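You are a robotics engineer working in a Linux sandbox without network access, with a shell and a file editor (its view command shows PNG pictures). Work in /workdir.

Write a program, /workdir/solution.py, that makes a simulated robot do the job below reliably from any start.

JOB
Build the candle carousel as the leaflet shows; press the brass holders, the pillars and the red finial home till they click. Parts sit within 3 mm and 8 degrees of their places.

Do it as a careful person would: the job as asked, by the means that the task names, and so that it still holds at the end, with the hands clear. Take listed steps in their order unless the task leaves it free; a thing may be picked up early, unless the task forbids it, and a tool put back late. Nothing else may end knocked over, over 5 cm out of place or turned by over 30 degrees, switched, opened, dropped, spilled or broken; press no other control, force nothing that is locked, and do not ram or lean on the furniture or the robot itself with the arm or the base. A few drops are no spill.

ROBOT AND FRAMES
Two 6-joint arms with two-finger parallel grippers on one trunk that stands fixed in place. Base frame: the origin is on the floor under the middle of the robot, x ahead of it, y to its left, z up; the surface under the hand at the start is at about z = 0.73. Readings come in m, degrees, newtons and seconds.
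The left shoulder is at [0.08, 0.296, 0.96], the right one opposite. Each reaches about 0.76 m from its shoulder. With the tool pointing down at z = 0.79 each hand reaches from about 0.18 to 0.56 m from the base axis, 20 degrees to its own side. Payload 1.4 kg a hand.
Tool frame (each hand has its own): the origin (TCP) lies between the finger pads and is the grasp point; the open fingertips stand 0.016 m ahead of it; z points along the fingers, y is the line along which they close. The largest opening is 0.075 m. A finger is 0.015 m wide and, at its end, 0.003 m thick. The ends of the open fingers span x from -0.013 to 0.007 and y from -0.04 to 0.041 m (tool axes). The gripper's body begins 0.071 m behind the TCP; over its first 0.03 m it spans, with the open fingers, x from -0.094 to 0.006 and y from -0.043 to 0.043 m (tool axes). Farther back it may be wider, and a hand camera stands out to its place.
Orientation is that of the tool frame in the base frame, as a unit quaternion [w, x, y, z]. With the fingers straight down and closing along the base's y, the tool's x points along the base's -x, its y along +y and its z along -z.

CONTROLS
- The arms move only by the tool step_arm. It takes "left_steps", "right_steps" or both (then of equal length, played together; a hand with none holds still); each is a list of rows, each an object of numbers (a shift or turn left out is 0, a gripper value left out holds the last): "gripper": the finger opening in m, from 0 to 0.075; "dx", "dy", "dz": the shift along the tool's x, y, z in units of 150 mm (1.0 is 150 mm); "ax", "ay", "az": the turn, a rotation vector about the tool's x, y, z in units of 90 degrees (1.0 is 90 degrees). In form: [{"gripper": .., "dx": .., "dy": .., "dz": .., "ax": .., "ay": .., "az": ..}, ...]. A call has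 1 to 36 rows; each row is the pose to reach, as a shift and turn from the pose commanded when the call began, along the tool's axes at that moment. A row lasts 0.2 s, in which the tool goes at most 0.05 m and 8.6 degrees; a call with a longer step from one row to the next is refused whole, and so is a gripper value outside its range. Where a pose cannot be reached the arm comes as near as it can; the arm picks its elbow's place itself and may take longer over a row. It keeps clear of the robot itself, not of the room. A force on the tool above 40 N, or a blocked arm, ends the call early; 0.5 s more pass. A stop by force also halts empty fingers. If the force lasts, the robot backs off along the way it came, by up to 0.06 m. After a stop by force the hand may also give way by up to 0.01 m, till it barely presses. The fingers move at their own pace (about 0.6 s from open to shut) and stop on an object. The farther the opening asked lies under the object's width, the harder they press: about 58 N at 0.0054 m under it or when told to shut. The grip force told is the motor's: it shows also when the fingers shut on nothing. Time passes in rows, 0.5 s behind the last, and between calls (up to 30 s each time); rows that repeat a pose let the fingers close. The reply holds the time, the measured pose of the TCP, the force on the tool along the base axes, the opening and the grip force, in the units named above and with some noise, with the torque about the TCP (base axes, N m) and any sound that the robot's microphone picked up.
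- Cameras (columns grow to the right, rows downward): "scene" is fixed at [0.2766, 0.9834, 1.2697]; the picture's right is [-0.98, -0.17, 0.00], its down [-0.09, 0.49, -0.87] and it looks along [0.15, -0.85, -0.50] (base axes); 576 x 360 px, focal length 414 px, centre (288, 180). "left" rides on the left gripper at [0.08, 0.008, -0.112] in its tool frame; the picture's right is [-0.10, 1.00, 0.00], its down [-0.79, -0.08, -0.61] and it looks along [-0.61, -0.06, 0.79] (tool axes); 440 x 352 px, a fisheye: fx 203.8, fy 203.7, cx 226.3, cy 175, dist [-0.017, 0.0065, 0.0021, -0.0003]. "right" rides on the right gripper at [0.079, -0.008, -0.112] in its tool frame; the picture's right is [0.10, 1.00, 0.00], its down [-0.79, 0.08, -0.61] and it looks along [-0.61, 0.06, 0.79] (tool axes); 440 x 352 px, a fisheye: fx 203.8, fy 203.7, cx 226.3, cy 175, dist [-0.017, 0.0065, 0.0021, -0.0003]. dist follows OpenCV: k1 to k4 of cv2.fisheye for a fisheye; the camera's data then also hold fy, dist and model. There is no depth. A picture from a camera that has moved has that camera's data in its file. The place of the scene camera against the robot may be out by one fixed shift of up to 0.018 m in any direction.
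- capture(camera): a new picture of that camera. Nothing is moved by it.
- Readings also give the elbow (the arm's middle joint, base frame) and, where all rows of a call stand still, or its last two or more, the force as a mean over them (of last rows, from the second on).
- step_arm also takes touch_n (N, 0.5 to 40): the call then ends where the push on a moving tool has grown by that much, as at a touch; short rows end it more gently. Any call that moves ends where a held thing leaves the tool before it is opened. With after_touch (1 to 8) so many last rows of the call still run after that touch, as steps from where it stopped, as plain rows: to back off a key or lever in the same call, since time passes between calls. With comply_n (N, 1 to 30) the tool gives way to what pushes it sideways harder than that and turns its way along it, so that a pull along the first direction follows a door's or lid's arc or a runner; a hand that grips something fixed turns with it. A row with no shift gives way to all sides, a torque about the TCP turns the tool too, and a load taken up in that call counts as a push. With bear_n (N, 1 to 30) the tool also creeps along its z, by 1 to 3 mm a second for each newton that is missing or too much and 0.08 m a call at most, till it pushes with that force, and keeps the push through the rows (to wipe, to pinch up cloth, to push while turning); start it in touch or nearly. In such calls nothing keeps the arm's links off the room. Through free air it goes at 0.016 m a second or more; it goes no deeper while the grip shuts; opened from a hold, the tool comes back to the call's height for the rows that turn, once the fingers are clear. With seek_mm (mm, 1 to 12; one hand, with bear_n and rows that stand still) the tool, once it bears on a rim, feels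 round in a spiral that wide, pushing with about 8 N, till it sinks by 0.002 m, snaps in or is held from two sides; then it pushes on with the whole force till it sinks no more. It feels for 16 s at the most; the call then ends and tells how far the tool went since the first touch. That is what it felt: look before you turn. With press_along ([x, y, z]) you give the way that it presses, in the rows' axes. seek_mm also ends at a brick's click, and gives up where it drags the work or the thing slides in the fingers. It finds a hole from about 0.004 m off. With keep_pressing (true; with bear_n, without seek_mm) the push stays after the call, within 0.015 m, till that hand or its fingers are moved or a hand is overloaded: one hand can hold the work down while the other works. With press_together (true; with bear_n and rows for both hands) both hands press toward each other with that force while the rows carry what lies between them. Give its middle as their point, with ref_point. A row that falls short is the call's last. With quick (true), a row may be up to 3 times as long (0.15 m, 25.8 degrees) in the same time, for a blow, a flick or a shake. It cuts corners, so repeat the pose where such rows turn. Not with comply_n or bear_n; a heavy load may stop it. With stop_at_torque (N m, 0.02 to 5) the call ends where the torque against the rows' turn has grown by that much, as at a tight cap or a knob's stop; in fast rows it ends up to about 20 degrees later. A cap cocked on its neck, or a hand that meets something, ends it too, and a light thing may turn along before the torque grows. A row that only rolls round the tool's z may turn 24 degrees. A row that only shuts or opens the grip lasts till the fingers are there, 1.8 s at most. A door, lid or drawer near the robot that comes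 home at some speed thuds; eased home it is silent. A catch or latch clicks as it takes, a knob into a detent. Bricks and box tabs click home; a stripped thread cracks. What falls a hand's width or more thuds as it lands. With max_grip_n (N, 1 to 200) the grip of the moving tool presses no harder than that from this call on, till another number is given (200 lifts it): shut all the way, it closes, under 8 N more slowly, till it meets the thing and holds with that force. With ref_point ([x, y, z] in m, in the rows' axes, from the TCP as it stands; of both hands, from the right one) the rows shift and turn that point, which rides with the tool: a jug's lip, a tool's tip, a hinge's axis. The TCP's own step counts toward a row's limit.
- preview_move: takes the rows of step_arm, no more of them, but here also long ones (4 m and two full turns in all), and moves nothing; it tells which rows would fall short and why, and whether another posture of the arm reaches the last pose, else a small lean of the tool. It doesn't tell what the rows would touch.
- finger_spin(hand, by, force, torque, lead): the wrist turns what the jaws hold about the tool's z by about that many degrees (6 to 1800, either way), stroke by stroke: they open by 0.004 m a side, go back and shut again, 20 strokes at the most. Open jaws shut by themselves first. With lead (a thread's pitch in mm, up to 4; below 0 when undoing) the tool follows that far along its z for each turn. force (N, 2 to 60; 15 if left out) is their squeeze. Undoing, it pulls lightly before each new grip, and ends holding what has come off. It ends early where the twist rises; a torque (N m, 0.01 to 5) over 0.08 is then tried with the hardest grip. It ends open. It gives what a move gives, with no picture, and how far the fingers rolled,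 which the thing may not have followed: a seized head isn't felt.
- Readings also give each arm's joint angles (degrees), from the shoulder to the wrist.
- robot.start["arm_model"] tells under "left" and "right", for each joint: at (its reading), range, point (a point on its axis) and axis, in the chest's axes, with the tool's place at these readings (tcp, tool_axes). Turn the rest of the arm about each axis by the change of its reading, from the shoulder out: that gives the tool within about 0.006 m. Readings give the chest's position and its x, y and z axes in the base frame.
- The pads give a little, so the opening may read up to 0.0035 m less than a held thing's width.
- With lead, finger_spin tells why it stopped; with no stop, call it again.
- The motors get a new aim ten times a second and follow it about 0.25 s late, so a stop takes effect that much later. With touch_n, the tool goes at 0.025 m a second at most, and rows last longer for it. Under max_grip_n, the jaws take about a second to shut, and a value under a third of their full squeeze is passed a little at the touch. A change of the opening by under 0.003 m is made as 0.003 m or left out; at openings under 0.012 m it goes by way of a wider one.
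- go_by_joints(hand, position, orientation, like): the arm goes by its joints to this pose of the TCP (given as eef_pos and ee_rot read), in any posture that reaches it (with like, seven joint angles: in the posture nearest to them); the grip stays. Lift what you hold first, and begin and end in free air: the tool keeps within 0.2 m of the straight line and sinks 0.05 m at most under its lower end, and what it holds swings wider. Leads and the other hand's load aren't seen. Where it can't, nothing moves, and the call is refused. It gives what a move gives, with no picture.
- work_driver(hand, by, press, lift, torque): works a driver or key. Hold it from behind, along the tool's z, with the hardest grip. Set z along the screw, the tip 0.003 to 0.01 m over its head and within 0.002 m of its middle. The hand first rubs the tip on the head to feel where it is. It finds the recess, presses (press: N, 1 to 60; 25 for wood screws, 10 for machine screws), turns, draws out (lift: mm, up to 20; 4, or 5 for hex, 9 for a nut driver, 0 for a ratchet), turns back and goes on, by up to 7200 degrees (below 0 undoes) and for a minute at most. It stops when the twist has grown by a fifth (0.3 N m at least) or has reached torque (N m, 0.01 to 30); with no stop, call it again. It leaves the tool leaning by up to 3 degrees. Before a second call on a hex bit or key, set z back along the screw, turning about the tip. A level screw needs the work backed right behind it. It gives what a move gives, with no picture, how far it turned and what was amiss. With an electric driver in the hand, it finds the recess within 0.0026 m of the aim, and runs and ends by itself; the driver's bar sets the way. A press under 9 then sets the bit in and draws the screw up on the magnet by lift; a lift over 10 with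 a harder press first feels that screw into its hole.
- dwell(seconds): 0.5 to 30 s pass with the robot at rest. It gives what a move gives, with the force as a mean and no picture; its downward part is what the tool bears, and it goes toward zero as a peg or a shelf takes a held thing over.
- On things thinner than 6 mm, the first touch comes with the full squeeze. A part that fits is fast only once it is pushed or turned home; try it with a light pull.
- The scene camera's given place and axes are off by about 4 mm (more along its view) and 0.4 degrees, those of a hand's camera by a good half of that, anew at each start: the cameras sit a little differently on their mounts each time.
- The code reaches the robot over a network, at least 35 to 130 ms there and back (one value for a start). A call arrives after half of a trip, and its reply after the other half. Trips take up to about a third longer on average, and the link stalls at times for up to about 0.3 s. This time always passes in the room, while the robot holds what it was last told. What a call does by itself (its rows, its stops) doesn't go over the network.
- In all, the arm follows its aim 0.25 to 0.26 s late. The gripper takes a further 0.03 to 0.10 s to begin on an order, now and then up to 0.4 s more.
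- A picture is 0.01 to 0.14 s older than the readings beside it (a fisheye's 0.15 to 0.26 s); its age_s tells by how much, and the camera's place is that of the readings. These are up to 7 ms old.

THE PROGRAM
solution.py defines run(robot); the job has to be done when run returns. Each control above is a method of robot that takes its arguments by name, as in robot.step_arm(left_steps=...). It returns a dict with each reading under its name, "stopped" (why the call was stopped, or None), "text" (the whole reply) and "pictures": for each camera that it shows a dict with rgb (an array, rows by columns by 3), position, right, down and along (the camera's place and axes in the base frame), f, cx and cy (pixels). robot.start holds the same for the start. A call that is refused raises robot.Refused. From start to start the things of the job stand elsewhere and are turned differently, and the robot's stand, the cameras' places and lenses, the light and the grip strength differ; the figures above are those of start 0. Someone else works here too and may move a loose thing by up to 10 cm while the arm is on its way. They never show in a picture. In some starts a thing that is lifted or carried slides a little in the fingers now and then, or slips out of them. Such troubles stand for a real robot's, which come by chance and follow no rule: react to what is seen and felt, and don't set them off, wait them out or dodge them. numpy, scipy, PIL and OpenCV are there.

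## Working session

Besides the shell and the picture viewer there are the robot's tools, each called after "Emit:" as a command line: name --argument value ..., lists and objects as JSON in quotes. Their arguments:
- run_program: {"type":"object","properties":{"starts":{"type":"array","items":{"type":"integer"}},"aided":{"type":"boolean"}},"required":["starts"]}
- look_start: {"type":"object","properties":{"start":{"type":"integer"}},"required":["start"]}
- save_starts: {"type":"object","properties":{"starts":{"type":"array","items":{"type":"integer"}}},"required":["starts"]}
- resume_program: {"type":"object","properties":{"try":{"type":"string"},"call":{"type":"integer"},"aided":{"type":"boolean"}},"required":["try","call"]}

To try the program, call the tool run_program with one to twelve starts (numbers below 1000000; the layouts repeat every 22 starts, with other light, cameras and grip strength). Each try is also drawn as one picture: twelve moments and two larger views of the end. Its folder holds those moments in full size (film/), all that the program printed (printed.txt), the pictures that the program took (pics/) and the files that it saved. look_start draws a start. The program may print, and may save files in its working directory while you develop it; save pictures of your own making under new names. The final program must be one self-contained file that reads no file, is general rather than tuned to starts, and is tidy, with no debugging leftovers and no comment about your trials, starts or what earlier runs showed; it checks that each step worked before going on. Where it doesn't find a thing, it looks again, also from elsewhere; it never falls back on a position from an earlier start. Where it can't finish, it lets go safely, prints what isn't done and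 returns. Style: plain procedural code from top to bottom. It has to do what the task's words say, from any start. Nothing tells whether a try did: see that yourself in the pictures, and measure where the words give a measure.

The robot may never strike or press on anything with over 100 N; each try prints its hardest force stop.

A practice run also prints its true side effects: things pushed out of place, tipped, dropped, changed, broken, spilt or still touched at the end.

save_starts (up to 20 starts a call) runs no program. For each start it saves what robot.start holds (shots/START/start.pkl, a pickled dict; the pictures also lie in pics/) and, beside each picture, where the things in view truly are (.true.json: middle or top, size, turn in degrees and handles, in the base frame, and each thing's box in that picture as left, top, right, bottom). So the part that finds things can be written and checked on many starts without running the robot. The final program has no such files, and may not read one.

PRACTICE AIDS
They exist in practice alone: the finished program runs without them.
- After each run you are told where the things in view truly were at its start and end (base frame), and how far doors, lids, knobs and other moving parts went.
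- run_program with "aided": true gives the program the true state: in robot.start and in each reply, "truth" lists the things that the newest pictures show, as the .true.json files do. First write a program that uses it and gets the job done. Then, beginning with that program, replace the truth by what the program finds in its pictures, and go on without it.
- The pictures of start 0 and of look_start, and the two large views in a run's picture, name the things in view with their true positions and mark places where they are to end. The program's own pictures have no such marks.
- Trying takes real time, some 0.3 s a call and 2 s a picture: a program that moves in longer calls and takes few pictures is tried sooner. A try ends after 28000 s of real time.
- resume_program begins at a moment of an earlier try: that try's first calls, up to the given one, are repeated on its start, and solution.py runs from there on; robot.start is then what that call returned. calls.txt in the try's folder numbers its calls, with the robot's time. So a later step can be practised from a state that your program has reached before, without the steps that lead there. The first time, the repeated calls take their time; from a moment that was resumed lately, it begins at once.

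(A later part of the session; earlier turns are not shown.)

```bash
cd /workdir; cat src/40_space.py src/50_arm.py src/60_watch.py
```

```text
# ---------------------------------------------------------------- room to move

# height along the tool, x of the finger's far edge and its thickness (mm)
FINGER = [(14.5, -6, 3), (10, -10.5, 4.5), (4, -14, 6), (-3, -19.5, 7.2), (-11, -25, 9.4), (-20, -31, 12), (-31, -41, 16), (-45, -55, 20), (-59, -94, 24)]
WRIST = np.array([(x, y, -81, 12) for x in (-84, -62, -42, -22, 0) for y in (-34, -12, 12, 34)] + [(-44, 0, z, 33) for z in (-110, -135, -160, -185)]
                 + [(-88, 0, -166, 35), (89, 0, -124, 26)] + [(x, 0, -126, 11) for x in (-5, 10, 25, 40, 55)]) / 1000
TRUNK = [block('room', (400, 850, 76), (-45, 0, 775)), lathe('room', disc(50, 0, 700), (0, 0, 850))]
TRUNK += [lathe('room', disc(40, 0, 130), (60, y, 850)) for y in (-300, 300)]


def hand_balls(opening):
    """Rows of x, y, z, radius that fill the hand, in the tool's frame."""
    finger = [(x, side * (opening * 500 + thick / 2), z, thick / 2) for z, far, thick in FINGER for side in (-1, 1)
              for x in np.linspace(far + thick / 2, 7 - thick / 2, 4 + (z < -50))]
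    return np.vstack([np.array(finger) / 1000, WRIST])


def load_balls(kind):
    """Balls that fill a part, in its own frame."""
    balls = []
    for body in SHAPES[kind]:
        if 'size' in body:
            balls += [(0, y, .005, .012) for y in np.linspace(-.07, .07, 9)]
        for r, low, high in body.get('solids', ()):
            if r > .016:
                t = (high - low) / 2
                balls += [(x, y, low + t, t) for x, y, _ in ring(r - t, .015)[0] * (r - t)]
            else:
                balls += [(0, 0, z, r) for z in low + (high - low) * fractions(high - low, max(r, .008))[:, 0]]
    return np.array(balls)


def arm_balls(hand, Q, balls):
    """The centres and radii of the balls of hand and arm at the joint angles Q."""
    frames = chain(hand, Q)
    joints = [T[..., None, :3, 3] for T in frames]
    links = [joints[a] + (joints[a + 1] - joints[a]) * np.linspace(start, 1, n)[:, None] for a, start, n in ((1, .4, 4), (2, .15, 7))]
    centres = np.concatenate([apply(frames[-1], balls[:, :3])] + links, -2)
    return centres, np.r_[balls[:, 3], np.full(11, .04)]


def distance(body, X):
    Y = (X - body['T'][:3, 3]) @ body['T'][:3, :3]
    if 'size' in body:
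        d = np.abs(Y - body['middle']) - body['size'] / 2
        return norm(np.maximum(d, 0)) + np.minimum(d.max(-1), 0)
    r, low, high = np.array(body['solids']).T
    a, b = np.hypot(Y[:, 0], Y[:, 1])[:, None] - r, np.abs(Y[:, 2:] - (low + high) / 2) - (high - low) / 2
    return (np.hypot(np.maximum(a, 0), np.maximum(b, 0)) + np.minimum(np.maximum(a, b), 0)).min(1)


def gaps(hand, Q, balls, scene, allowance, cap):
    if not len(Q):
        return np.zeros(0)
    X, radius = arm_balls(hand, Q, balls)
    radius = radius + allowance * np.r_[np.clip(norm(balls[:, :3]) / .1 - .2, 0, 1), np.ones(11)]
    n, gap = len(radius), np.full(X.shape[0] * X.shape[1], cap)
    X, radius = X.reshape(-1, 3), np.tile(radius, len(Q))
    squares, lowest = (X * X).sum(1), X[:, 2] - radius - cap
    for body in scene:
        middle = apply(body['T'], body['middle'])
        top = middle[2] + (np.abs(body['T'][2, :3]) @ body['size'] / 2 if 'size' in body else body['reach'])
        near = np.nonzero((squares - 2 * X @ middle + middle @ middle < (body['reach'] + radius + cap) ** 2) & (lowest < top))[0]
        if len(near):
            gap[near] = np.minimum(gap[near], distance(body, X[near]) - radius[near])
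    return gap.reshape(-1, n).min(1)


def trunk(hand):
    return [dict(body, T=pose(ARM[hand]['error'][6:9]) @ body['T']) for body in TRUNK]


def room(hand, Q, balls, scene, allowance=0., cap=.05):
    """The least gap, up to cap, between arm and scene at each of the joint angles Q; balls far from the fingertips count as larger.
    The robot keeps its own distance from its trunk, and does so by its readings."""
    found = []
    for part in np.array_split(Q, len(Q) // 1000 + 1):
        gap, near = gaps(hand, part, balls, scene, allowance, cap), forward(hand, part)[:, 0, 3] < .35
        read = part[near] - ARM[hand]['true'] + ARM[hand]['q']
        gap[near] = np.minimum(gap[near], gaps(hand, read, balls, trunk(hand), 0, cap + .01) - .01)
        found.append(gap)
    return np.concatenate(found)


def arm_bodies(hand, q, opening):
    """An arm at the joint angles q, as an obstacle for the other."""
    T, wide = forward(hand, q), opening * 1000
    X, radius = arm_balls(hand, q, WRIST)
    found = [dict(lathe('room', disc(1000 * r + 10, -1000 * r - 10, 1000 * r + 10)), T=pose(x)) for x, r in zip(X, radius) if r > .02]
    boxes = [((120, max(wide + 66, 100), 60), (-.043, 0, -.1)), ((62, wide + 44, 60), (-.019, 0, -.04)), ((110, 36, 36), (.03, 0, -.144))]
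    return found + [dict(block('room', size), T=T @ pose(at)) for size, at in boxes]


def obstacles(hand, without=(), other_arm=True):
    """All that this hand may run into."""
    scene = bodies(('seen', 'backdrop', 'solid'), (hand,) + tuple(without)) + trunk(hand)
    other = ARM[OTHER[hand]]
    return scene + (arm_bodies(OTHER[hand], other['true'], other['opening']) if other_arm else [])


def own_balls(hand):
    """The balls of the hand as it is, with what it carries."""
    balls = [hand_balls(ARM[hand]['opening'])]
    for name, thing in WORLD.items():
        if thing['parent'] == hand:
            load = load_balls(thing['kind'])
            balls.append(np.column_stack([apply(thing['T'], load[:, :3]), load[:, 3]]))
    return np.vstack(balls)


def travel(a, b):
    """Roughly how far the hand goes between two sets of joint angles."""
    return norm((a - b) * [.5, .5, .4, .25, .18, .12])


def between(a, b, step):
    return np.linspace(a, b, int(np.ceil(travel(a, b) / step)) + 1)[1:] if travel(a, b) > 1e-9 else b[None]


def route(hand, goal, margin=.025):
    """Waypoints of a free path from the arm's place to the joint angles `goal`, or None."""
    start, balls, scene = ARM[hand]['true'], own_balls(hand), obstacles(hand)
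    ends = room(hand, np.array([start, goal]), balls, scene)
    if ends[1] < .004:
        return None

    def free(a, b):
        Q = between(a, b, .012)
        need = np.minimum(ends[0] - .003 + .15 * travel(Q, start), ends[1] - .003 + .15 * travel(Q, goal))
        good = room(hand, Q, balls, scene) >= np.minimum(need, margin)
        return Q[:len(Q) if good.all() else good.argmin()], good.all()

    def shortened(path):
        short = [start]
        while len(path) > 1:
            path = path[next(i for i in range(len(path) - 1, 0, -1) if i == 1 or free(path[0], path[i])[1]):]
            short.append(path[0])
        return short[1:]

    if free(start, goal)[1]:
        return [goal]
    for lift in (.03, .06, .1, .15):
        for back in (0, .6):
            path = [start, *inverse(hand, pose(lift * np.array([-back, 0, 1])) @ forward(hand, np.array([start, goal]))), goal]
            if leeway(np.array(path[1:3])).min() > 2 and all(free(a, b)[1] for a, b in zip(path[:-1], path[1:])):
                return shortened(path)
    trees = [[[start]], [[goal]]]
    for attempt in range(200):
        target = start + (goal - start) * RNG.random() + RNG.standard_normal(6) * min(.15 + .01 * attempt, .7) - [0, .2, .05, 0, 0, 0]
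        target, tips = np.clip(target, LOW, HIGH), {}
        for side in (attempt % 2, 1 - attempt % 2):
            branch = min(trees[side], key=lambda path: travel(path[-1], target))
            Q, reached = free(branch[-1], target)
            if not len(Q):
                break
            target, tips[side] = Q[-1], branch + [Q[-1]]
            trees[side].append(tips[side])
        if len(tips) == 2 and reached:
            return shortened(tips[0] + tips[1][-2::-1])
    return None


# ---------------------------------------------------------------- what the arms read, and where they truly are

WIDE = .075
BACKLASH = np.radians([.35, 0, 0, 0, 0, 0])
DRIFT = spread(1.1, .25)
STIFFNESS = np.array([80, 80, 80, 10, 10, 10])
MOUNT = {'left': pose((.0795, .0077, -.1121), turn(np.radians([-28.45, -31.36, 91.76]))),
         'right': pose((.0795, -.0077, -.1121), turn(np.radians([-30.58, -27.72, 81.08])))}
# the outline of a fingertip as its camera sees it (mm, y from the finger's inner face)
TIP = np.array([(-31.1, 0, -21.4), (-21.1, 0, -5.4), (-14.2, 0, 3.7), (-8.2, .4, 13.7), (4.8, .8, 18.6), (4.8, 3.8, 16.7),
                (4.8, 5.4, 7.7), (4.8, 7.2, -3.3), (4.8, 11.2, -17.3)]) / 1000


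def read_joints(reply, hand):
    """The joint readings, sharpened by the finer reading of the tool's pose."""
    a, s = np.radians(reply[hand + '_joint angles']), -SIDE[hand]
    q = np.array([s * a[0], a[1], a[3], a[4], s * (a[5] - np.pi / 2), s * a[6]])
    read = pose(reply[hand + '_eef_pos'] + ARM[hand]['error'][6:9], Rotation.from_quat(np.roll(reply[hand + '_ee_rot'], -1)).as_matrix())
    weight = np.repeat([1e4, 1.2e3], 3)
    J = np.vstack([jacobian(hand, q, read[:3, 3]) * weight[:, None], np.eye(6) / 6e-4])
    return q + np.linalg.lstsq(J, np.r_[change(forward(hand, q), read) * weight, np.zeros(6)], rcond=None)[0]


def wake(robot):
    """An arm's error has 20 terms: 6 joint offsets, the shoulder's shift (3) and lean (2), 3 for sag and 6 local ones."""
    WORLD.clear()
    for hand in SIDE:
        sizes = np.r_[np.radians([2, 1.2, 1.2, 2.5, 2.5, 2.5]), .014, .014, .005, .008, .008, .04, .03, .1, np.sqrt(np.diag(DRIFT))]
        arm = ARM[hand] = dict(error=np.zeros(20), cov=np.diag(sizes ** 2), slack=np.zeros(6), mount=MOUNT[hand], mount_cov=spread(2.5, .001),
                               lag=np.radians([.35, 1.4, 1, 1.2, .7, .5]), sag=np.zeros(6), kick=np.radians([1.05, 2.8, 2, 2.05, 1.6, 1.2]), still=True)
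        arm['q'] = arm['aim'] = read_joints(robot.start, hand)
    note(robot.start)
    resume(robot)


def error_gain(hand, q, point):
    """How the pose of a point that rides on the tool depends on the terms of the arm's error."""
    T, J, eye = forward(hand, q), jacobian(hand, q, point), np.eye(3)
    sag = J * jacobian(hand, q, apply(T, (-.03, 0, -.12)))[2]
    lean = np.vstack([np.cross(eye, point - shoulder(hand)).T, eye])
    local = np.vstack([np.cross(eye, point - T[:3, 3]).T, eye])
    return np.hstack([J, np.eye(6, 3), lean[:, :2], sag[:, 1:4], np.eye(6, 3), local])


def reckon(hand):
    arm = ARM[hand]
    q = arm['q'] + arm['slack'] + arm['error'][:6]
    T = forward(hand, q)
    arm['T'] = moved(T, error_gain(hand, q, T[:3, 3])[:, 9:] @ arm['error'][9:])
    arm['true'] = inverse(hand, arm['T'])


def note(reply):
    """Takes in a reply. What is known of an arm's local error fades as the arm moves on."""
    for hand, arm in ARM.items():
        q = read_joints(reply, hand)
        keep = np.exp(-max(travel(q, arm['q']) - .0005, 0) / .2)
        fade = np.r_[np.ones(14), np.full(6, keep)]
        arm['error'], arm['cov'] = arm['error'] * fade, arm['cov'] * np.outer(fade, fade)
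        arm['cov'][14:, 14:] += (1 - keep ** 2) * DRIFT
        arm['slack'] = np.clip(arm['slack'] - (q - arm['q']), -BACKLASH / 2, BACKLASH / 2)
        arm.update(q=q, opening=reply[hand + '_opening'], force=np.array(reply[hand + '_wrist_force']), angles=list(reply[hand + '_joint angles']))
        reckon(hand)
    return reply


def follow(hand, view):
    """Sets the hand to where its fresh view was taken from."""
    ARM[hand]['error'][14:] += change(where(hand), view['T'] @ inv(ARM[hand]['mount']))
    reckon(hand)


def learn(hand, H, expected, view):
    """Updates the arm's error from a camera pose that was expected and then measured."""
    arm = ARM[hand]
    S = H @ arm['cov'] @ H.T
    gain = arm['cov'] @ H.T @ np.linalg.inv(S)
    arm['error'] = arm['error'] + gain @ change(expected, view['T'])
    arm['cov'] = arm['cov'] - gain @ (S - view['cov']) @ gain.T
    reckon(hand)
    follow(hand, view)


def calibrate(hand, view):
    """Finds the camera's place on its hand from the outline of the empty fingers."""
    arm, rows = ARM[hand], []
    for side in (-1, 1):
        P = (TIP + [0, arm['opening'] / 2, 0]) * [1, side, 1]
        rows += [np.r_[a + f * (b - a), (a - b) * side] for a, b in zip(P[:-1], P[1:]) for f in (.125, .375, .625, .875)]
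    X, tangent = np.split(np.array(rows), 2, 1)
    bare = dict(view, T=arm['mount'])
    for sigma in (4, 2, 1):
        edge = dict(X=X, side=unit(np.cross(X - bare['T'][:3, 3], tangent)), want=np.tile([0, 0, 1.2], (len(X), 1)))
        d, quality, gain = search(bare, edge, sigma)
        x, cov = solve(-twist(gain, X, bare['T']), d, quality, sigma, np.linalg.inv(arm['mount_cov']), change(arm['mount'], bare['T']))
        bare['T'] = moved(bare['T'], x)
    arm['mount'], arm['mount_cov'] = bare['T'], cov + spread(.4, .001)


def hide_hand(view, hand, border):
    T, half = where(hand), ARM[hand]['opening'] / 2
    for side in (-1, 1):
        levels = [[(x, side * (half + y / 1000), z / 1000) for x in (far / 1000, .007) for y in (0, thick)] for z, far, thick in [(16, -4, 3)] + FINGER + [(-75, -94, 26)]]
        for a, b in zip(levels[:-1], levels[1:]):
            hide(view, apply(T, a + b), border)


def hide_arm(view, hand):
    X, radius = arm_balls(hand, ARM[hand]['true'], WRIST)
    for x, r in zip(X, radius):
        across = np.linalg.svd((x - view['T'][:3, 3])[None])[2][1:]
        if norm(x - view['T'][:3, 3]) > 1.5 * r:
            hide(view, x + (r + .004) * ring(1, 1)[0][:, :2] @ across, 2)


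def hide_trunk(view, hand):
    height, width = view['mask'].shape
    y, x = np.mgrid[2:height:4, 2:width:4]
    index = cast(trunk(hand), view['T'][:3, 3], rays(view, np.column_stack([x.ravel(), y.ravel()])))[1]
    view['mask'][cv2.resize(cv2.dilate(np.uint8(index >= 0).reshape(x.shape), np.ones((3, 3))), (width, height)) > 0] = 0


def shoot(robot, hand, bare=False):
    """A picture from where the hand is believed to be, with the robot masked out."""
    if not ARM[hand]['still'] or not ARM[OTHER[hand]]['still']:
        note(robot.dwell(seconds=.5))
        for arm in ARM.values():
            arm['still'] = True
    view = develop(robot.capture(camera=hand)['pictures'][hand])
    if bare:
        calibrate(hand, view)
    view['T'], view['hand'] = where(hand) @ ARM[hand]['mount'], hand
    hide_hand(view, hand, 2)
    hide_hand(view, OTHER[hand], 1)
    hide_arm(view, OTHER[hand])
    hide_trunk(view, hand)
    return view


def place_view(hand, view, touched=False):
    """Locates a view's camera against the kit; this also corrects the arm's error. After a touch, arm and base may have given way."""
    arm, expected = ARM[hand], view['T']
    H = error_gain(hand, arm['true'], expected[:3, 3])
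    arm['cov'][14:, 14:] += spread(2, .5) if touched else spread(.3, .08)
    base = where('base')
    locate(view, H @ arm['cov'] @ H.T, spread((2, 2, .01), (.01, .01, 1)) if touched else spread((.1, .1, .01), (.01, .01, .05)))
    if view['fit'] > .25:
        learn(hand, H, expected, view)
    else:
        view['T'], view['cov'] = expected, H @ arm['cov'] @ H.T
        put('base', base)
    return view


def look(robot, hand, bare=False, touched=False):
    return place_view(hand, shoot(robot, hand, bare), touched)


# ---------------------------------------------------------------- moving

def rows(hand, Q, opening=None):
    steps = inv(forward(hand, ARM[hand]['aim'])) @ forward(hand, Q)
    turns = rotvec(steps[:, :3, :3])
    for i in range(1, len(turns)):
        turns[i] = min(turns[i], turns[i] - 2 * np.pi * unit(turns[i]), key=lambda v: norm(v - turns[i - 1]))
    values = np.hstack([steps[:, :3, 3] / .15, turns / (np.pi / 2)])
    grip = {} if opening is None else {'gripper': float(opening)}
    return {hand + '_steps': [dict(zip(('dx', 'dy', 'dz', 'ax', 'ay', 'az'), row), **grip) for row in values.tolist()]}


def allowed(robot, hand, Q):
    """Whether the robot would let the arm follow these true joint angles."""
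    Q = Q[np.unique(np.linspace(0, len(Q) - 1, 30).round().astype(int))] - (ARM[hand]['true'] - ARM[hand]['q'])
    try:
        text = robot.preview_move(**rows(hand, np.clip(Q, LOW, HIGH)))['text']
        if 'fall short' in text or leeway(Q[-1]) <= 0: say('   preview', D(Q[-1]).round(), len(Q), text[:200])  #D
        return leeway(Q[-1]) > 0 and 'fall short' not in text
    except robot.Refused:
        return False


def resume(robot):
    """Sets the aims of both arms to where they are; at the start and after a stop they are not known."""
    for hand, arm in ARM.items():
        arm['aim'], arm['still'] = arm['q'], False
        T = forward(hand, arm['aim'])
        try:
            reply = note(robot.go_by_joints(hand=hand, position=(T[:3, 3] - arm['error'][6:9]).tolist(), like=arm['angles'],
                                            orientation=np.roll(Rotation.from_matrix(T[:3, :3]).as_quat(), 1).tolist()))
            heard(hand, reply)  #D
        except robot.Refused as refusal:
            say('resume refused', refusal)  #D
            continue
        if reply['stopped']:
            arm['aim'] = arm['q']


def command(robot, hand, Q, opening=None, **options):
    """Sends rows of motor aims; returns the last reply."""
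    arm, Q = ARM[hand], np.clip(Q, LOW, HIGH)
    steps = inv(forward(hand, np.vstack([arm['aim'], Q[:-1]]))) @ forward(hand, Q)
    counts = np.maximum(norm(steps[:, :3, 3]) / .13, norm(rotvec(steps[:, :3, :3])) / .41).astype(int) + 1
    Q = np.vstack([np.linspace(a, b, n + 1)[1:] for a, b, n in zip([arm['aim'], *Q], Q, counts)])
    while True:
        turned = norm(rotvec((inv(forward(hand, arm['aim'])) @ forward(hand, Q[:36]))[:, :3, :3]))
        count = max(np.cumprod(turned < 2.3).sum(), 1)
        before = dict(arm)  #D
        reply = note(robot.step_arm(**rows(hand, Q[:count], opening), quick=True, **options))
        record(hand, before, Q[:count], reply)  #D
        arm['aim'], arm['still'], Q = Q[count - 1], False, Q[count:]
        heard(hand, reply)  #D
        if reply['stopped'] or 'out of reach' in reply['text']:
            resume(robot)
            return dict(reply, stopped=reply['stopped'] or 'out of reach')
        if not len(Q):
            return reply


def drive(robot, hand, Q, opening=None):
    """Follows true joint angles row by row. Each aim leads by the joint's friction, which is learned on the way."""
    arm = ARM[hand]
    Q = np.asarray(Q) - (arm['true'] - arm['q'] - arm['slack'])
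    steps = np.diff(np.vstack([arm['q'] + arm['slack'], Q]), axis=0)
    way = np.clip(steps / np.radians(.08), -1, 1)
    Q = Q + way * BACKLASH / 2
    reply = command(robot, hand, Q + way * arm['lag'] + arm['sag'], opening)
    if not reply['stopped']:
        short = np.clip(Q[-1] - arm['q'], -.015, .015) * (np.abs(way[-2:].sum(0)) == 2)
        arm['lag'] = np.clip(arm['lag'] + .2 * short * way[-1], 0, .06)
        arm['sag'] = arm['sag'] + .2 * short
    return reply


def ease(Q, step=.035):
    """Rows along the waypoints Q that start and end gently."""
    s = np.r_[0, np.cumsum(np.maximum(travel(Q[1:], Q[:-1]), np.abs(np.diff(Q, axis=0)).sum(1) * .12) + 1e-9)]
    f = np.linspace(0, 1, int(np.ceil(1.4 * s[-1] / step)) + 3)[1:]
    f = f - .8 * np.sin(2 * np.pi * f) / (2 * np.pi)
    return np.stack([np.interp(f * s[-1], s, column) for column in Q.T], 1)


def go(robot, hand, T, opening=None):
    """Takes the hand to a pose along a free path; tells whether there was one."""
    goal = inverse(hand, T)
    for margin in (.03, .045, .018, .01) if leeway(goal) > -1 else ():
        path = route(hand, goal, margin)
        Q = path and ease(np.array([ARM[hand]['true']] + path))
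        if path and allowed(robot, hand, Q):
            return not drive(robot, hand, Q, opening)['stopped']
    say('no way for', hand, T[:3, 3], 'leeway %.0f' % leeway(goal), 'gaps', room(hand, np.array([ARM[hand]['true'], goal]), own_balls(hand), obstacles(hand)) * 1000)  #D
    return False


def straight(hand, T0, T1, n):
    x = change(T0, T1)
    return inverse(hand, np.array([moved(T0, f * x) for f in np.linspace(0, 1, n + 1)[1:]]))


def glide(robot, hand, T, step=.008, opening=None):
    """Moves the hand along a straight line."""
    Q = straight(hand, where(hand), T, 10)
    return drive(robot, hand, ease(np.vstack([ARM[hand]['true'], Q]), step), opening)


def grip(robot, hand, opening, force=200):
    arm = ARM[hand]
    return command(robot, hand, [arm['q'] + arm['sag']] * (5 if force > 50 else 9), opening, max_grip_n=force)


def nudge(robot, hand, dq):
    """A small step of some joints. A short pulse frees a joint from its friction for a moment; its size is learned."""
    arm, gain = ARM[hand], np.array([.5, .5, .5, .38, .32, .5])
    q, way = arm['q'], np.sign(dq)
    dq = dq + (arm['slack'] + way * BACKLASH / 2) * np.abs(way)
    small = np.abs(dq) < np.radians([.7, .5, .5, .9, .7, .7])
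    rest, lead = q + arm['sag'], dq + way * arm['lag']
    pulse = np.where(small, way * arm['kick'] + dq / gain, lead + .5 * way * arm['lag'])
    reply = command(robot, hand, [rest, rest + pulse, rest + np.where(small, dq, lead)])
    short = (q + dq - arm['q']) * way * small
    arm['kick'] = arm['kick'] + np.clip(.5 * short / gain + np.radians(.15) * (short > .8 * np.abs(dq)), -.008, .008)
    return reply


def settle(robot, hand, point, target, tolerance, tries=6):
    """Nudges a point of the tool to a target until it is within the tolerance along x, y and z; tells whether it is."""
    for attempt in range(tries + 1):
        at = apply(where(hand), point)
        miss = (target - at) / tolerance
        if norm(miss) < 1 or attempt == tries:
            return norm(miss) < 1
        J, options = jacobian(hand, ARM[hand]['true'], at), []
        J = np.vstack([J[:3] / np.reshape(tolerance, (-1, 1)), J[3:] / np.radians(3)])
        for joints in ([3], [4], [0], [3, 4], [0, 3], [1, 3, 4], [0, 1, 3], [2, 4], [1, 2, 4], [0, 1, 2]):
            dq = np.zeros(6)
            dq[joints] = np.linalg.lstsq(J[:, joints], np.r_[miss, 0, 0, 0], rcond=None)[0]
            doubt = (np.radians([.05, .15, .15, .05, .04, .05]) + .15 * np.abs(dq)) * (dq != 0)
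            options.append((norm(J @ dq - np.r_[miss, 0, 0, 0]) ** 2 + .5 * np.sum((J * doubt) ** 2), dq))
        nudge(robot, hand, min(options, key=lambda option: option[0])[1])


# ---------------------------------------------------------------- choosing where to look from

def vantages(hand, X, across, ahead, n=2500):
    """Tool poses, best first, from which this hand's camera sees the points X and much of the kit, if it can square to the
    direction `across`. They keep clear of the other arm, also at the joint angles `ahead`."""
    target, mount, other = X.mean(0), ARM[hand]['mount'], OTHER[hand]
    azimuth, rise = bearing(hand, target) + RNG.uniform(-110, 110, n), RNG.uniform(8 if target[2] < MAT + .1 else -5, 60, n)
    reach = RNG.uniform(.13, .33, n)
    sight = (spin(2, np.radians(azimuth)) @ spin(1, np.radians(rise)))[:, :3, 0]
    eye = target - sight * reach[:, None]
    T = pointing(np.zeros(3), azimuth + RNG.uniform(-45, 45, n), 90 - rise - RNG.uniform(-5, 40, n))
    T[:, :3, 3] = eye - T[:, :3, :3] @ mount[:3, 3]
    seen, Q = unit(apply(inv(T @ mount), X)), inverse(hand, T)
    clear = (seen[..., 1] < -.2) | ((np.abs(seen[..., 0]) < .18) & (seen[..., 1] < .05))
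    good = (leeway(Q) > 4) & (clear & (seen[..., 2] > .76)).all(1)
    T, Q, eye, sight, reach = T[good], Q[good], eye[good], sight[good], reach[good]
    if not len(T):
        return T
    scene = obstacles(hand) + [body for q in ahead for body in arm_bodies(other, q, WIDE)]
    load = [name for name in WORLD if WORLD[name]['parent'] == other]
    gap = room(hand, Q, own_balls(hand), scene + [dict(b, T=pose(-.05 * UP) @ b['T']) for b in bodies(('seen', 'solid')) if b['names'][0] in load])
    balls, radius = arm_balls(other, ARM[other]['true'], hand_balls(ARM[other]['opening']))
    scene, shown = [b for b in bodies(('seen',)) if b['names'][0] not in load], np.zeros(len(T))
    for x in X:
        D = unit(eye - x)
        blocked = ((balls - x) @ D.T > 0) & (norm(balls - x)[:, None] ** 2 - ((balls - x) @ D.T) ** 2 < (radius[:, None] + .002) ** 2)
        shown += ~blocked.any(0) & (cast([b for b in scene if distance(b, x[None])[0] > .001], x, D)[0] > reach)
    marks = unit(apply(inv(T @ mount), apply(where('base'), .108 * ring(1, .5)[0] + .02 * UP)))
    kit = ((marks[..., 1] < .15) & (marks[..., 2] > .62)).mean(1)
    score = shown / len(X) * .13 / reach * np.minimum(gap / .03, 1) * (.3 + .7 * kit) * (.15 + norm(np.cross(sight, across)) ** 2)
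    order = np.argsort(.08 * travel(Q, ARM[hand]['true']) - score)
    return T[order[gap[order] > .018]]


def watch(robot, hand, X, across, ahead=()):
    """Takes the hand to a place from which its camera sees the points X."""
    return any(go(robot, hand, T, WIDE) for T in vantages(hand, X, across, ahead)[:5])
```

```bash
cd /workdir; cat src/70_find.py src/72_seek.py
```

```text
# ---------------------------------------------------------------- finding the kit

def in_kit(x, y, z=0):
    return where('kit') @ pose(np.array([x, y, z]) / 1000)


def lay_out(T):
    """Enters the kit as it is packed."""
    WORLD.clear()
    add('kit', T)
    add('base', T, 'kit')
    add('crossbar', in_kit(118, -240, 12.5), 'kit')
    for i in range(4):
        add(f'candle {i}', in_kit(-145, -170 - 60 * i), 'kit')
    for i in range(2):
        add(f'pillar {i}', in_kit(25, -165 - 65 * i, 3), 'kit')


def guess_kit(view):
    """Where the grey mat with the brown base on it matches a plan view of the picture best."""
    step, best = .005, (-2, None)
    x, y = np.meshgrid(np.arange(0, 1.1, step), np.arange(-.8, .9, step), indexing='ij')
    uv = project(view, np.dstack([x, y, 0 * x + MAT + .008]))
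    seen = lookup(view['mask'], uv).astype(np.float32)
    warmth = np.minimum(lookup(view['colours'][..., :2].sum(2), uv), 1.2) * seen
    u, v = np.meshgrid(np.arange(-46, 47) * step, np.arange(-90, 91) * step, indexing='ij')
    for yaw in np.radians([0, -10, 10, -20, 20]):
        a, b = u * np.cos(yaw) + v * np.sin(yaw), v * np.cos(yaw) - u * np.sin(yaw)
        used = ((np.abs(a + .02) < .195) & (np.abs(b) < .43)).astype(np.float32)
        warm = used * ((np.abs(a + .02) > .17) | (np.abs(b) > .4) | (np.hypot(a, b) < .108))
        n, k, w, wk, ww = [cv2.matchTemplate(image, kernel, cv2.TM_CCORR)
                           for image, kernel in ((seen, used), (seen, warm), (warmth, used), (warmth, warm), (warmth * warmth, used))]
        score = (n * wk - w * k) / np.sqrt(np.maximum((n * k - k * k) * (n * ww - w * w), 1e5)) * np.minimum(n / 5000, 1) - .4 * abs(yaw)
        i, j = np.unravel_index(score.argmax(), score.shape)
        best = max(best, (score[i, j], pose((x[i + 46, 0], y[0, j + 90], MAT)) @ spin(2, yaw)), key=lambda item: item[0])
    return best[1]


# bearing from the shoulder, distance, tilt and yaw of poses that overlook the table (left arm; mirrored for the right)
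OVERLOOKS = [(-35, .3, 12, -15), (0, .38, 22, 0), (-50, .23, 0, -10), (5, .19, 0, 0), (42, .28, 6, 10)]


def overlook(robot, hand, toward, reach, tilt, yaw):
    point = SHOULDER[hand] + reach * turn(UP * np.radians(SIDE[hand] * toward))[:, 0] + UP * (.05 if tilt > 10 else .025)
    return go(robot, hand, pointing(point, SIDE[hand] * yaw, tilt), WIDE)


def park(robot, hand):
    if norm(where(hand)[:3, 3] - SHOULDER[hand] - [.2, .035 * SIDE[hand], .025]) > .03:
        overlook(robot, hand, 10, .2, 0, 10)


def look_down(robot, hand, point, swing=0):
    """A view from high above on a point of the table."""
    toward, distance = SIDE[hand] * bearing(hand, point), norm(point[:2] - SHOULDER[hand][:2])
    reach = np.clip(distance - .08, .2, .38)
    overlook(robot, hand, toward, reach, np.clip(np.degrees(np.arctan2(distance - reach + .08, .34)) - 15, -10, 35), toward / 2 + swing)
    return look(robot, hand, bare=ARM[hand]['opening'] > WIDE - .002)


def find_kit(robot, hand):
    """Ties an arm to the kit, and enters the kit if it is not known yet; returns the view that did it, or None."""
    for place in OVERLOOKS:
        overlook(robot, hand, *place)
        view = shoot(robot, hand, bare=True)
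        expected, guess, known = view['T'], guess_kit(view), 'kit' in WORLD
        if not known:
            lay_out(guess)
        view['T'] = where('kit') @ inv(guess) @ expected
        for _ in range(2):
            locate(view, spread((12, 12, 7), 2.5), spread(.01, .01))
            if view['fit'] > .45:
                learn(hand, error_gain(hand, ARM[hand]['true'], expected[:3, 3]), expected, view)
                return view
        if not known:
            WORLD.clear()
    return None


# ---------------------------------------------------------------- finding loose parts

# how a part may lie: degrees between its axis and the vertical
RESTS = {'holder': (0, 42, 105, 180), 'fir': (0, 90, 101), 'finial': (0, 90, 114), 'candle': (0, 90), 'pillar': (0, 90),
         'turntable': (0, 29, 42, 108), 'fan': (0,), 'crossbar': (0,), 'base': (0,)}
SHADES = np.array([[.5, -.5, 0], [.5, .5, .35], [0, 0, 1]])


def shown(kind):
    return [body for body in SHAPES[kind] if body['role'] in VISIBLE]


def middle(name):
    return apply(where(name), apply(SHAPES[WORLD[name]['kind']][0]['T'], SHAPES[WORLD[name]['kind']][0]['middle']))


def resting(kind, R):
    """How high a part's origin lies above the ground when it is turned by R."""
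    if kind == 'crossbar':
        return 0 * R[..., 2, 2]
    r, z = np.vstack([body['profile'] for body in shown(kind) if 'profile' in body]).T
    return (r * norm(R[..., :2, 2])[..., None] - z * R[..., 2, 2, None]).max(-1)


def grounds(X):
    """The heights of table, mat and base, each with the mask of the points X that may rest on it."""
    x, y, _ = apply(inv(where('kit')), X).T
    off_mat = np.maximum(np.abs(x + .02) - .17, np.abs(y) - .4)
    off_base = norm(X[:, :2] - where('base')[:2, 3]) - .108
    on_table = (x > -.245) & (x < .19) & (y < .455) & (y > -.58)
    return [(TABLE, on_table & (off_mat > -.003)), (MAT, (off_mat < .015) & (off_base > 0)), (MAT + .02, off_base < .005)]


def evidence(view, without):
    """For each material, from -1 to 1: how much more each pixel looks like it than like the known scene; and that scene's depth."""
    y, x = np.mgrid[:224:2, :view['mask'].shape[1]:2]
    scene, names = bodies(VISIBLE, without) + [b for b in bodies(('solid',)) if b['colour'] == 'room'], list(MATERIALS)
    depth, index = cast(scene, view['T'][:3, 3], rays(view, np.column_stack([x.ravel(), y.ravel()]) + .5))
    label = np.array([-1 if b['role'] == 'solid' else names.index(b['colour']) for b in scene] + [names.index('room')])[index]
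    depth, label = [a.reshape(x.shape).repeat(2, 0).repeat(2, 1) for a in (depth, label)]
    colours, usable = view['colours'][:224], (view['mask'][:224] > 0) & (label >= 0)
    mat = usable & (label == 0)
    shades = (colours - np.median(colours[mat] if mat.any() else colours.reshape(-1, 3), 0)) @ SHADES.T
    like = [(1 + (((shades - SHADES @ m[:3]) / m[3:]) ** 2).sum(2) / 5) ** -4 / np.prod(m[3:]) for m in MATERIALS.values()]
    for name, weight in (('white', 8000), ('rack', 1500)):
        like[names.index(name)] += weight * (view['image'][:224].min(2) > 230)
    known = sum((cv2.dilate(np.float32(label == i), np.ones((3, 3))) + .05) * p for i, p in enumerate(like)) + 1
    return {name: np.float32((1.05 * p - known) / (.95 * p + known) * usable) for name, p in zip(names, like)}, depth


def sightings(kind, views, proofs, count):
    """The likeliest places of the middles of parts of this kind, by the colour of their main body."""
    body, step = shown(kind)[-1 if kind == 'fan' else 0], .004
    x, y = np.meshgrid(np.arange(-.27, .2, step), np.arange(-.58, .48, step), indexing='ij')
    X = apply(where('kit'), np.column_stack([x.ravel(), y.ravel(), 0 * x.ravel()]))
    width = .06 if kind == 'fan' else .5 * norm(body['size'][::2]) if kind == 'crossbar' else .7 * body['profile'][:, 0].max()
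    options = []
    for height in (0, .013, .03):
        total, seen = 0, .7
        for view, (proof, _) in zip(views, proofs):
            uv = project(view, (X + UP * height).reshape(x.shape + (3,)))
            total += lookup(np.pad(np.maximum(proof[body['colour']], 0), ((0, 1), (0, 0))), uv)
            seen += lookup(view['mask'], uv)
        options.append(cv2.GaussianBlur(np.float32(total / seen), (0, 0), .7 * width / step).ravel())
    score, found = np.max(options, 0) - 2 * ~np.any([ok for _, ok in grounds(X)], 0), []
    while len(found) < count and score.max() > .03:
        i = score.argmax()
        found.append(X[i] + UP * (0, .013, .03)[np.argmax(options, 0)[i]])
        score[norm(X - X[i]) < width + .018] = -2
    return found


def match(kind, views, proofs, point, radius):
    """Lays each way in which the part may rest near a point over the views; returns scores and poses, best first."""
    parts, turns = shown(kind), {'fan': range(0, 36, 6), 'crossbar': range(0, 180, 6)}.get(kind, range(0, 360, 15))
    R = np.array([spin(2, np.radians(a)) @ spin(1, np.radians(t)) for t in RESTS[kind] for a in (turns if t % 180 or kind in ('fan', 'crossbar') else [0])])
    centre = SHAPES[kind][0]['middle']
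    reach = max(norm(apply(b['T'], b['middle']) - centre) + b['reach'] for b in parts[:3])
    x, y = np.meshgrid(*[np.linspace(-radius, radius, 21)] * 2)
    X = point * [1, 1, 0] + np.column_stack([x.ravel(), y.ravel(), 0 * x.ravel()])
    X = np.vstack([X[ok] + UP * z for z, ok in grounds(X)])
    if not len(X):
        return []
    T = pose(UP * resting(kind, R[:, :3, :3])[:, None] - apply(R, centre[None])[:, 0] * [1, 1, 0]) @ R
    heights, total, area = apply(T, centre[None])[:, 0], np.zeros((len(T), len(X))), np.zeros(len(T))
    for view, (proof, depth) in zip(views, proofs):
        eye, at = view['T'][:3, 3], project(view, point)
        scale = 1.1 * view['f'][0] / norm(point - eye)
        if not lookup(cv2.dilate(view['mask'], np.ones((9, 9))), at[None]):
            continue
        pixel = max(reach * scale / 24, .7)
        inner, outer = [np.arange(-n, n + 1) * pixel for n in (int(reach * scale / pixel) + 2, int((reach + 1.5 * radius + .03) * scale / pixel) + 4)]
        D, uv = rays(view, at + np.dstack(np.meshgrid(inner, inner)).reshape(-1, 2)), at + np.dstack(np.meshgrid(outer, outer))
        open_ = lookup(np.float32(depth > norm(point - eye) - .015), uv) * (np.abs(uv - view['centre']) < [220, 175]).all(2) * (uv[..., 1] < 223)
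        patches = {b['colour']: np.float32(lookup(proof[b['colour']], uv) * open_) for b in parts}
        for i in range(len(T)):
            _, index = cast([dict(b, T=pose(point - heights[i]) @ T[i] @ b['T']) for b in parts], eye, D)
            label = np.array([b['colour'] for b in parts] + [''])[index].reshape(len(inner), -1)
            scores = sum(cv2.matchTemplate(patch, np.float32(label == colour), cv2.TM_CCORR) for colour, patch in patches.items())
            total[i] += lookup(scores, (project(view, X + heights[i]) - at) / pixel + (len(scores) - 1) / 2)[:] * pixel ** 2
            area[i] += (index >= 0).sum() * pixel ** 2 * (lookup(view['mask'], uv) * open_)[len(scores) // 2:, len(scores) // 2:][:len(inner), :len(inner)][label != ''].mean()
    best = total.argmax(1)
    return sorted([(total[i, j] / (np.median(area) + 30), pose(X[j]) @ T[i]) for i, j in enumerate(best)], key=lambda item: -item[0])


def cover(name, views, proofs):
    """How well the colours within the thing's outline agree with it: the sum over its pixels in plain sight, and their number."""
    parts, total, area = [b for b in bodies(VISIBLE) if b['names'][0] == name], 0, 0
    for view, (proof, depth) in zip(views, proofs):
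        size = int(1.2 * view['f'][0] * max(norm(apply(b['T'], b['middle']) - middle(name)) + b['reach'] for b in parts) / norm(middle(name) - view['T'][:3, 3]))
        offsets = np.arange(-size, size + 1, 1 + size // 40)
        uv = (project(view, middle(name)).round() + np.dstack(np.meshgrid(offsets, offsets)).reshape(-1, 2)).astype(int)
        uv = uv[(uv >= 0).all(1) & (uv < depth.shape[::-1]).all(1)]
        t, index = cast(parts, view['T'][:3, 3], rays(view, uv))
        seen = (t < depth[uv[:, 1], uv[:, 0]]) & (view['mask'][uv[:, 1], uv[:, 0]] > 0)
        total += sum(proof[b['colour']][uv[:, 1], uv[:, 0]][seen & (index == i)].sum() for i, b in enumerate(parts)) * (1 + size // 40) ** 2
        area += seen.sum() * (1 + size // 40) ** 2
    return total, area


def face_holes(name, views, period):
    """Turns a thing about its axis to where its holes are darkest and the firs on it greenest."""
    T, holes, scores = where(name), SHAPES[WORLD[name]['kind']][0]['holes'], []
    firs = [other for other in WORLD if WORLD[other]['parent'] == name and WORLD[other]['kind'] == 'fir']
    turns = np.radians(np.arange(-period / 2, period / 2, 2))
    for a in turns:
        put(name, T @ spin(2, a))
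        X, score = apply(where(name), holes[:, :3]), 0
        for view in views:
            around = project(view, X[:, None] + np.vstack([np.zeros(3), 1.9 * holes[0, 3] * ring(1, 1)[0] @ T[:3, :3].T]))
            light = lookup(view['colours'], around)[..., 2]
            score += np.sum(np.clip(np.sort(light[:, 1:], 1)[:, 1] - light[:, 0], 0, .5) * lookup(view['mask'], around[:, 0]))
            for fir in firs:
                uv = project(view, apply(where(fir), UP * np.array([[.02], [.034], [.046]])))
                score += np.mean(np.clip(lookup(view['colours'], uv) @ [-1, 1, 0], 0, 1) * lookup(view['mask'], uv))
        scores.append(score)
    put(name, T @ spin(2, turns[np.argmax(np.convolve(scores, [1, 2, 1], 'same') - .15 * np.abs(turns))]))


def examine(name, views, guesses):
    """Measures a loose part from each of some guesses at its pose and keeps the best; tells whether edges and colours agree with that."""
    proofs, results = [evidence(view, (name,)) for view in views], []
    for T in guesses:
        put(name, T)
        upright = abs(T[2, 2]) > .99
        doubt = spread((3, 3, 4 if WORLD[name]['kind'] == 'turntable' and len(views) > 1 else 1), (1.5, 1.5, 4) if upright else (3, 3, 7))
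        share = fit({name: doubt}, views, wide=upright)
        if WORLD[name]['kind'] == 'turntable':
            face_holes(name, views, 120)
            share = fit({name: doubt}, views)
        results.append((share - .1 * (T[2, 2] < -.9),) + cover(name, views, proofs) + (where(name),))
    scale = np.median([area for _, _, area, _ in results]) + 30
    share, total, area, T = max(results, key=lambda result: result[0] + result[1] / scale)
    say('   examine', name, ' '.join('t%.0f:%.2f+%.2f' % (angle(r[3][:3, 2], UP), r[0], r[1] / scale) for r in results))  #D
    put(name, T)
    WORLD[name]['views'] = views
    return min(share, total / (area + 30)) > .15 and share + total / (area + 30) > .6


def distinct(matches, count):
    """The best few of the matches that differ clearly in the direction of their axis."""
    kept = []
    for score, T in matches:
        if len(kept) < count and score > matches[0][0] - .2 and all(angle(T[:3, 2], other[:3, 2]) > 35 for other in kept):
            kept.append(T)
    return kept


def nearest(views, point, count):
    """The indices of the nearest views that show a point."""
    showing = [i for i, view in enumerate(views) if lookup(view['mask'], project(view, point[None]))[0]]
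    return sorted(showing, key=lambda i: norm(views[i]['T'][:3, 3] - point))[:count]


def leash(kind):
    """How far from a sighting a part's middle may lie."""
    return .035 if kind in ('fan', 'turntable', 'crossbar', 'pillar', 'base') else .018


def spot(names, views):
    """Enters those of the missing parts that the views show."""
    for kind in dict.fromkeys(name.split()[0] for name in names):
        missing, proofs, found = [name for name in names if name.split()[0] == kind], [evidence(view, ()) for view in views], []
        for point in sightings(kind, views, proofs, len(missing) + 3):
            near = nearest(views, point, 3)
            found.append((match(kind, [views[i] for i in near], [proofs[i] for i in near], point, leash(kind)), [views[i] for i in near]))
        for matches, near in sorted([item for item in found if item[0] and item[0][0][0] > .1], key=lambda item: -item[0][0][0]):
            point = apply(matches[0][1], SHAPES[kind][0]['middle'])
            if missing and all(norm(middle(other) - point) > .02 for other in WORLD if WORLD[other]['kind'] == kind):
                add(missing[0], matches[0][1])
                if examine(missing[0], near, distinct(matches, 3)):
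                    missing.pop(0)
                else:
                    del WORLD[missing[0]]


def still_there(name, view):
    """Checks and refines a part's pose with a close view."""
    kind, point = WORLD[name]['kind'], middle(name)
    if WORLD[name]['parent']:
        return examine(name, [view], [where(name)])
    matches = match(kind, [view], [evidence(view, (name,))], point, .018)
    if not matches or matches[0][0] < .2:
        return False
    views = [view] + WORLD[name]['views'][:2] * int(norm(apply(matches[0][1], SHAPES[kind][0]['middle']) - point) < .014)
    return examine(name, views, [where(name)] * (len(views) > 1) + distinct(matches, 4))


PARTS = ['fan', 'turntable', 'crossbar'] + [f'{kind} {i}' for kind, n in (('pillar', 2), ('fir', 3), ('holder', 4), ('candle', 4)) for i in range(n)] + ['finial']
SURVEY = [('left', -120, 120), ('left', -90, 340), ('right', -120, -110), ('right', -60, -370)]


def survey(robot, views=(), near=None):
    """Looks over the table until every part is known; if given, first around the point `near`. Tells whether all are."""
    views = list(views)
    for attempt in range(3):
        places = [(hand, in_kit(x + 40 * attempt, y + 50 * (0, 1, -1)[attempt])[:3, 3]) for hand, x, y in SURVEY]
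        if near is not None and not attempt:
            hand = min(SIDE, key=lambda h: norm(near - SHOULDER[h]))
            places = [(hand, near + [0, y, 0]) for y in (-.06, .06)]
        for hand, point in places:
            park(robot, OTHER[hand])
            views.append(look_down(robot, hand, point, 25 * (0, 1, -1)[attempt]))
        spot([name for name in PARTS if name not in WORLD], views)
        if all(name in WORLD for name in PARTS):
            return True
    return False
```

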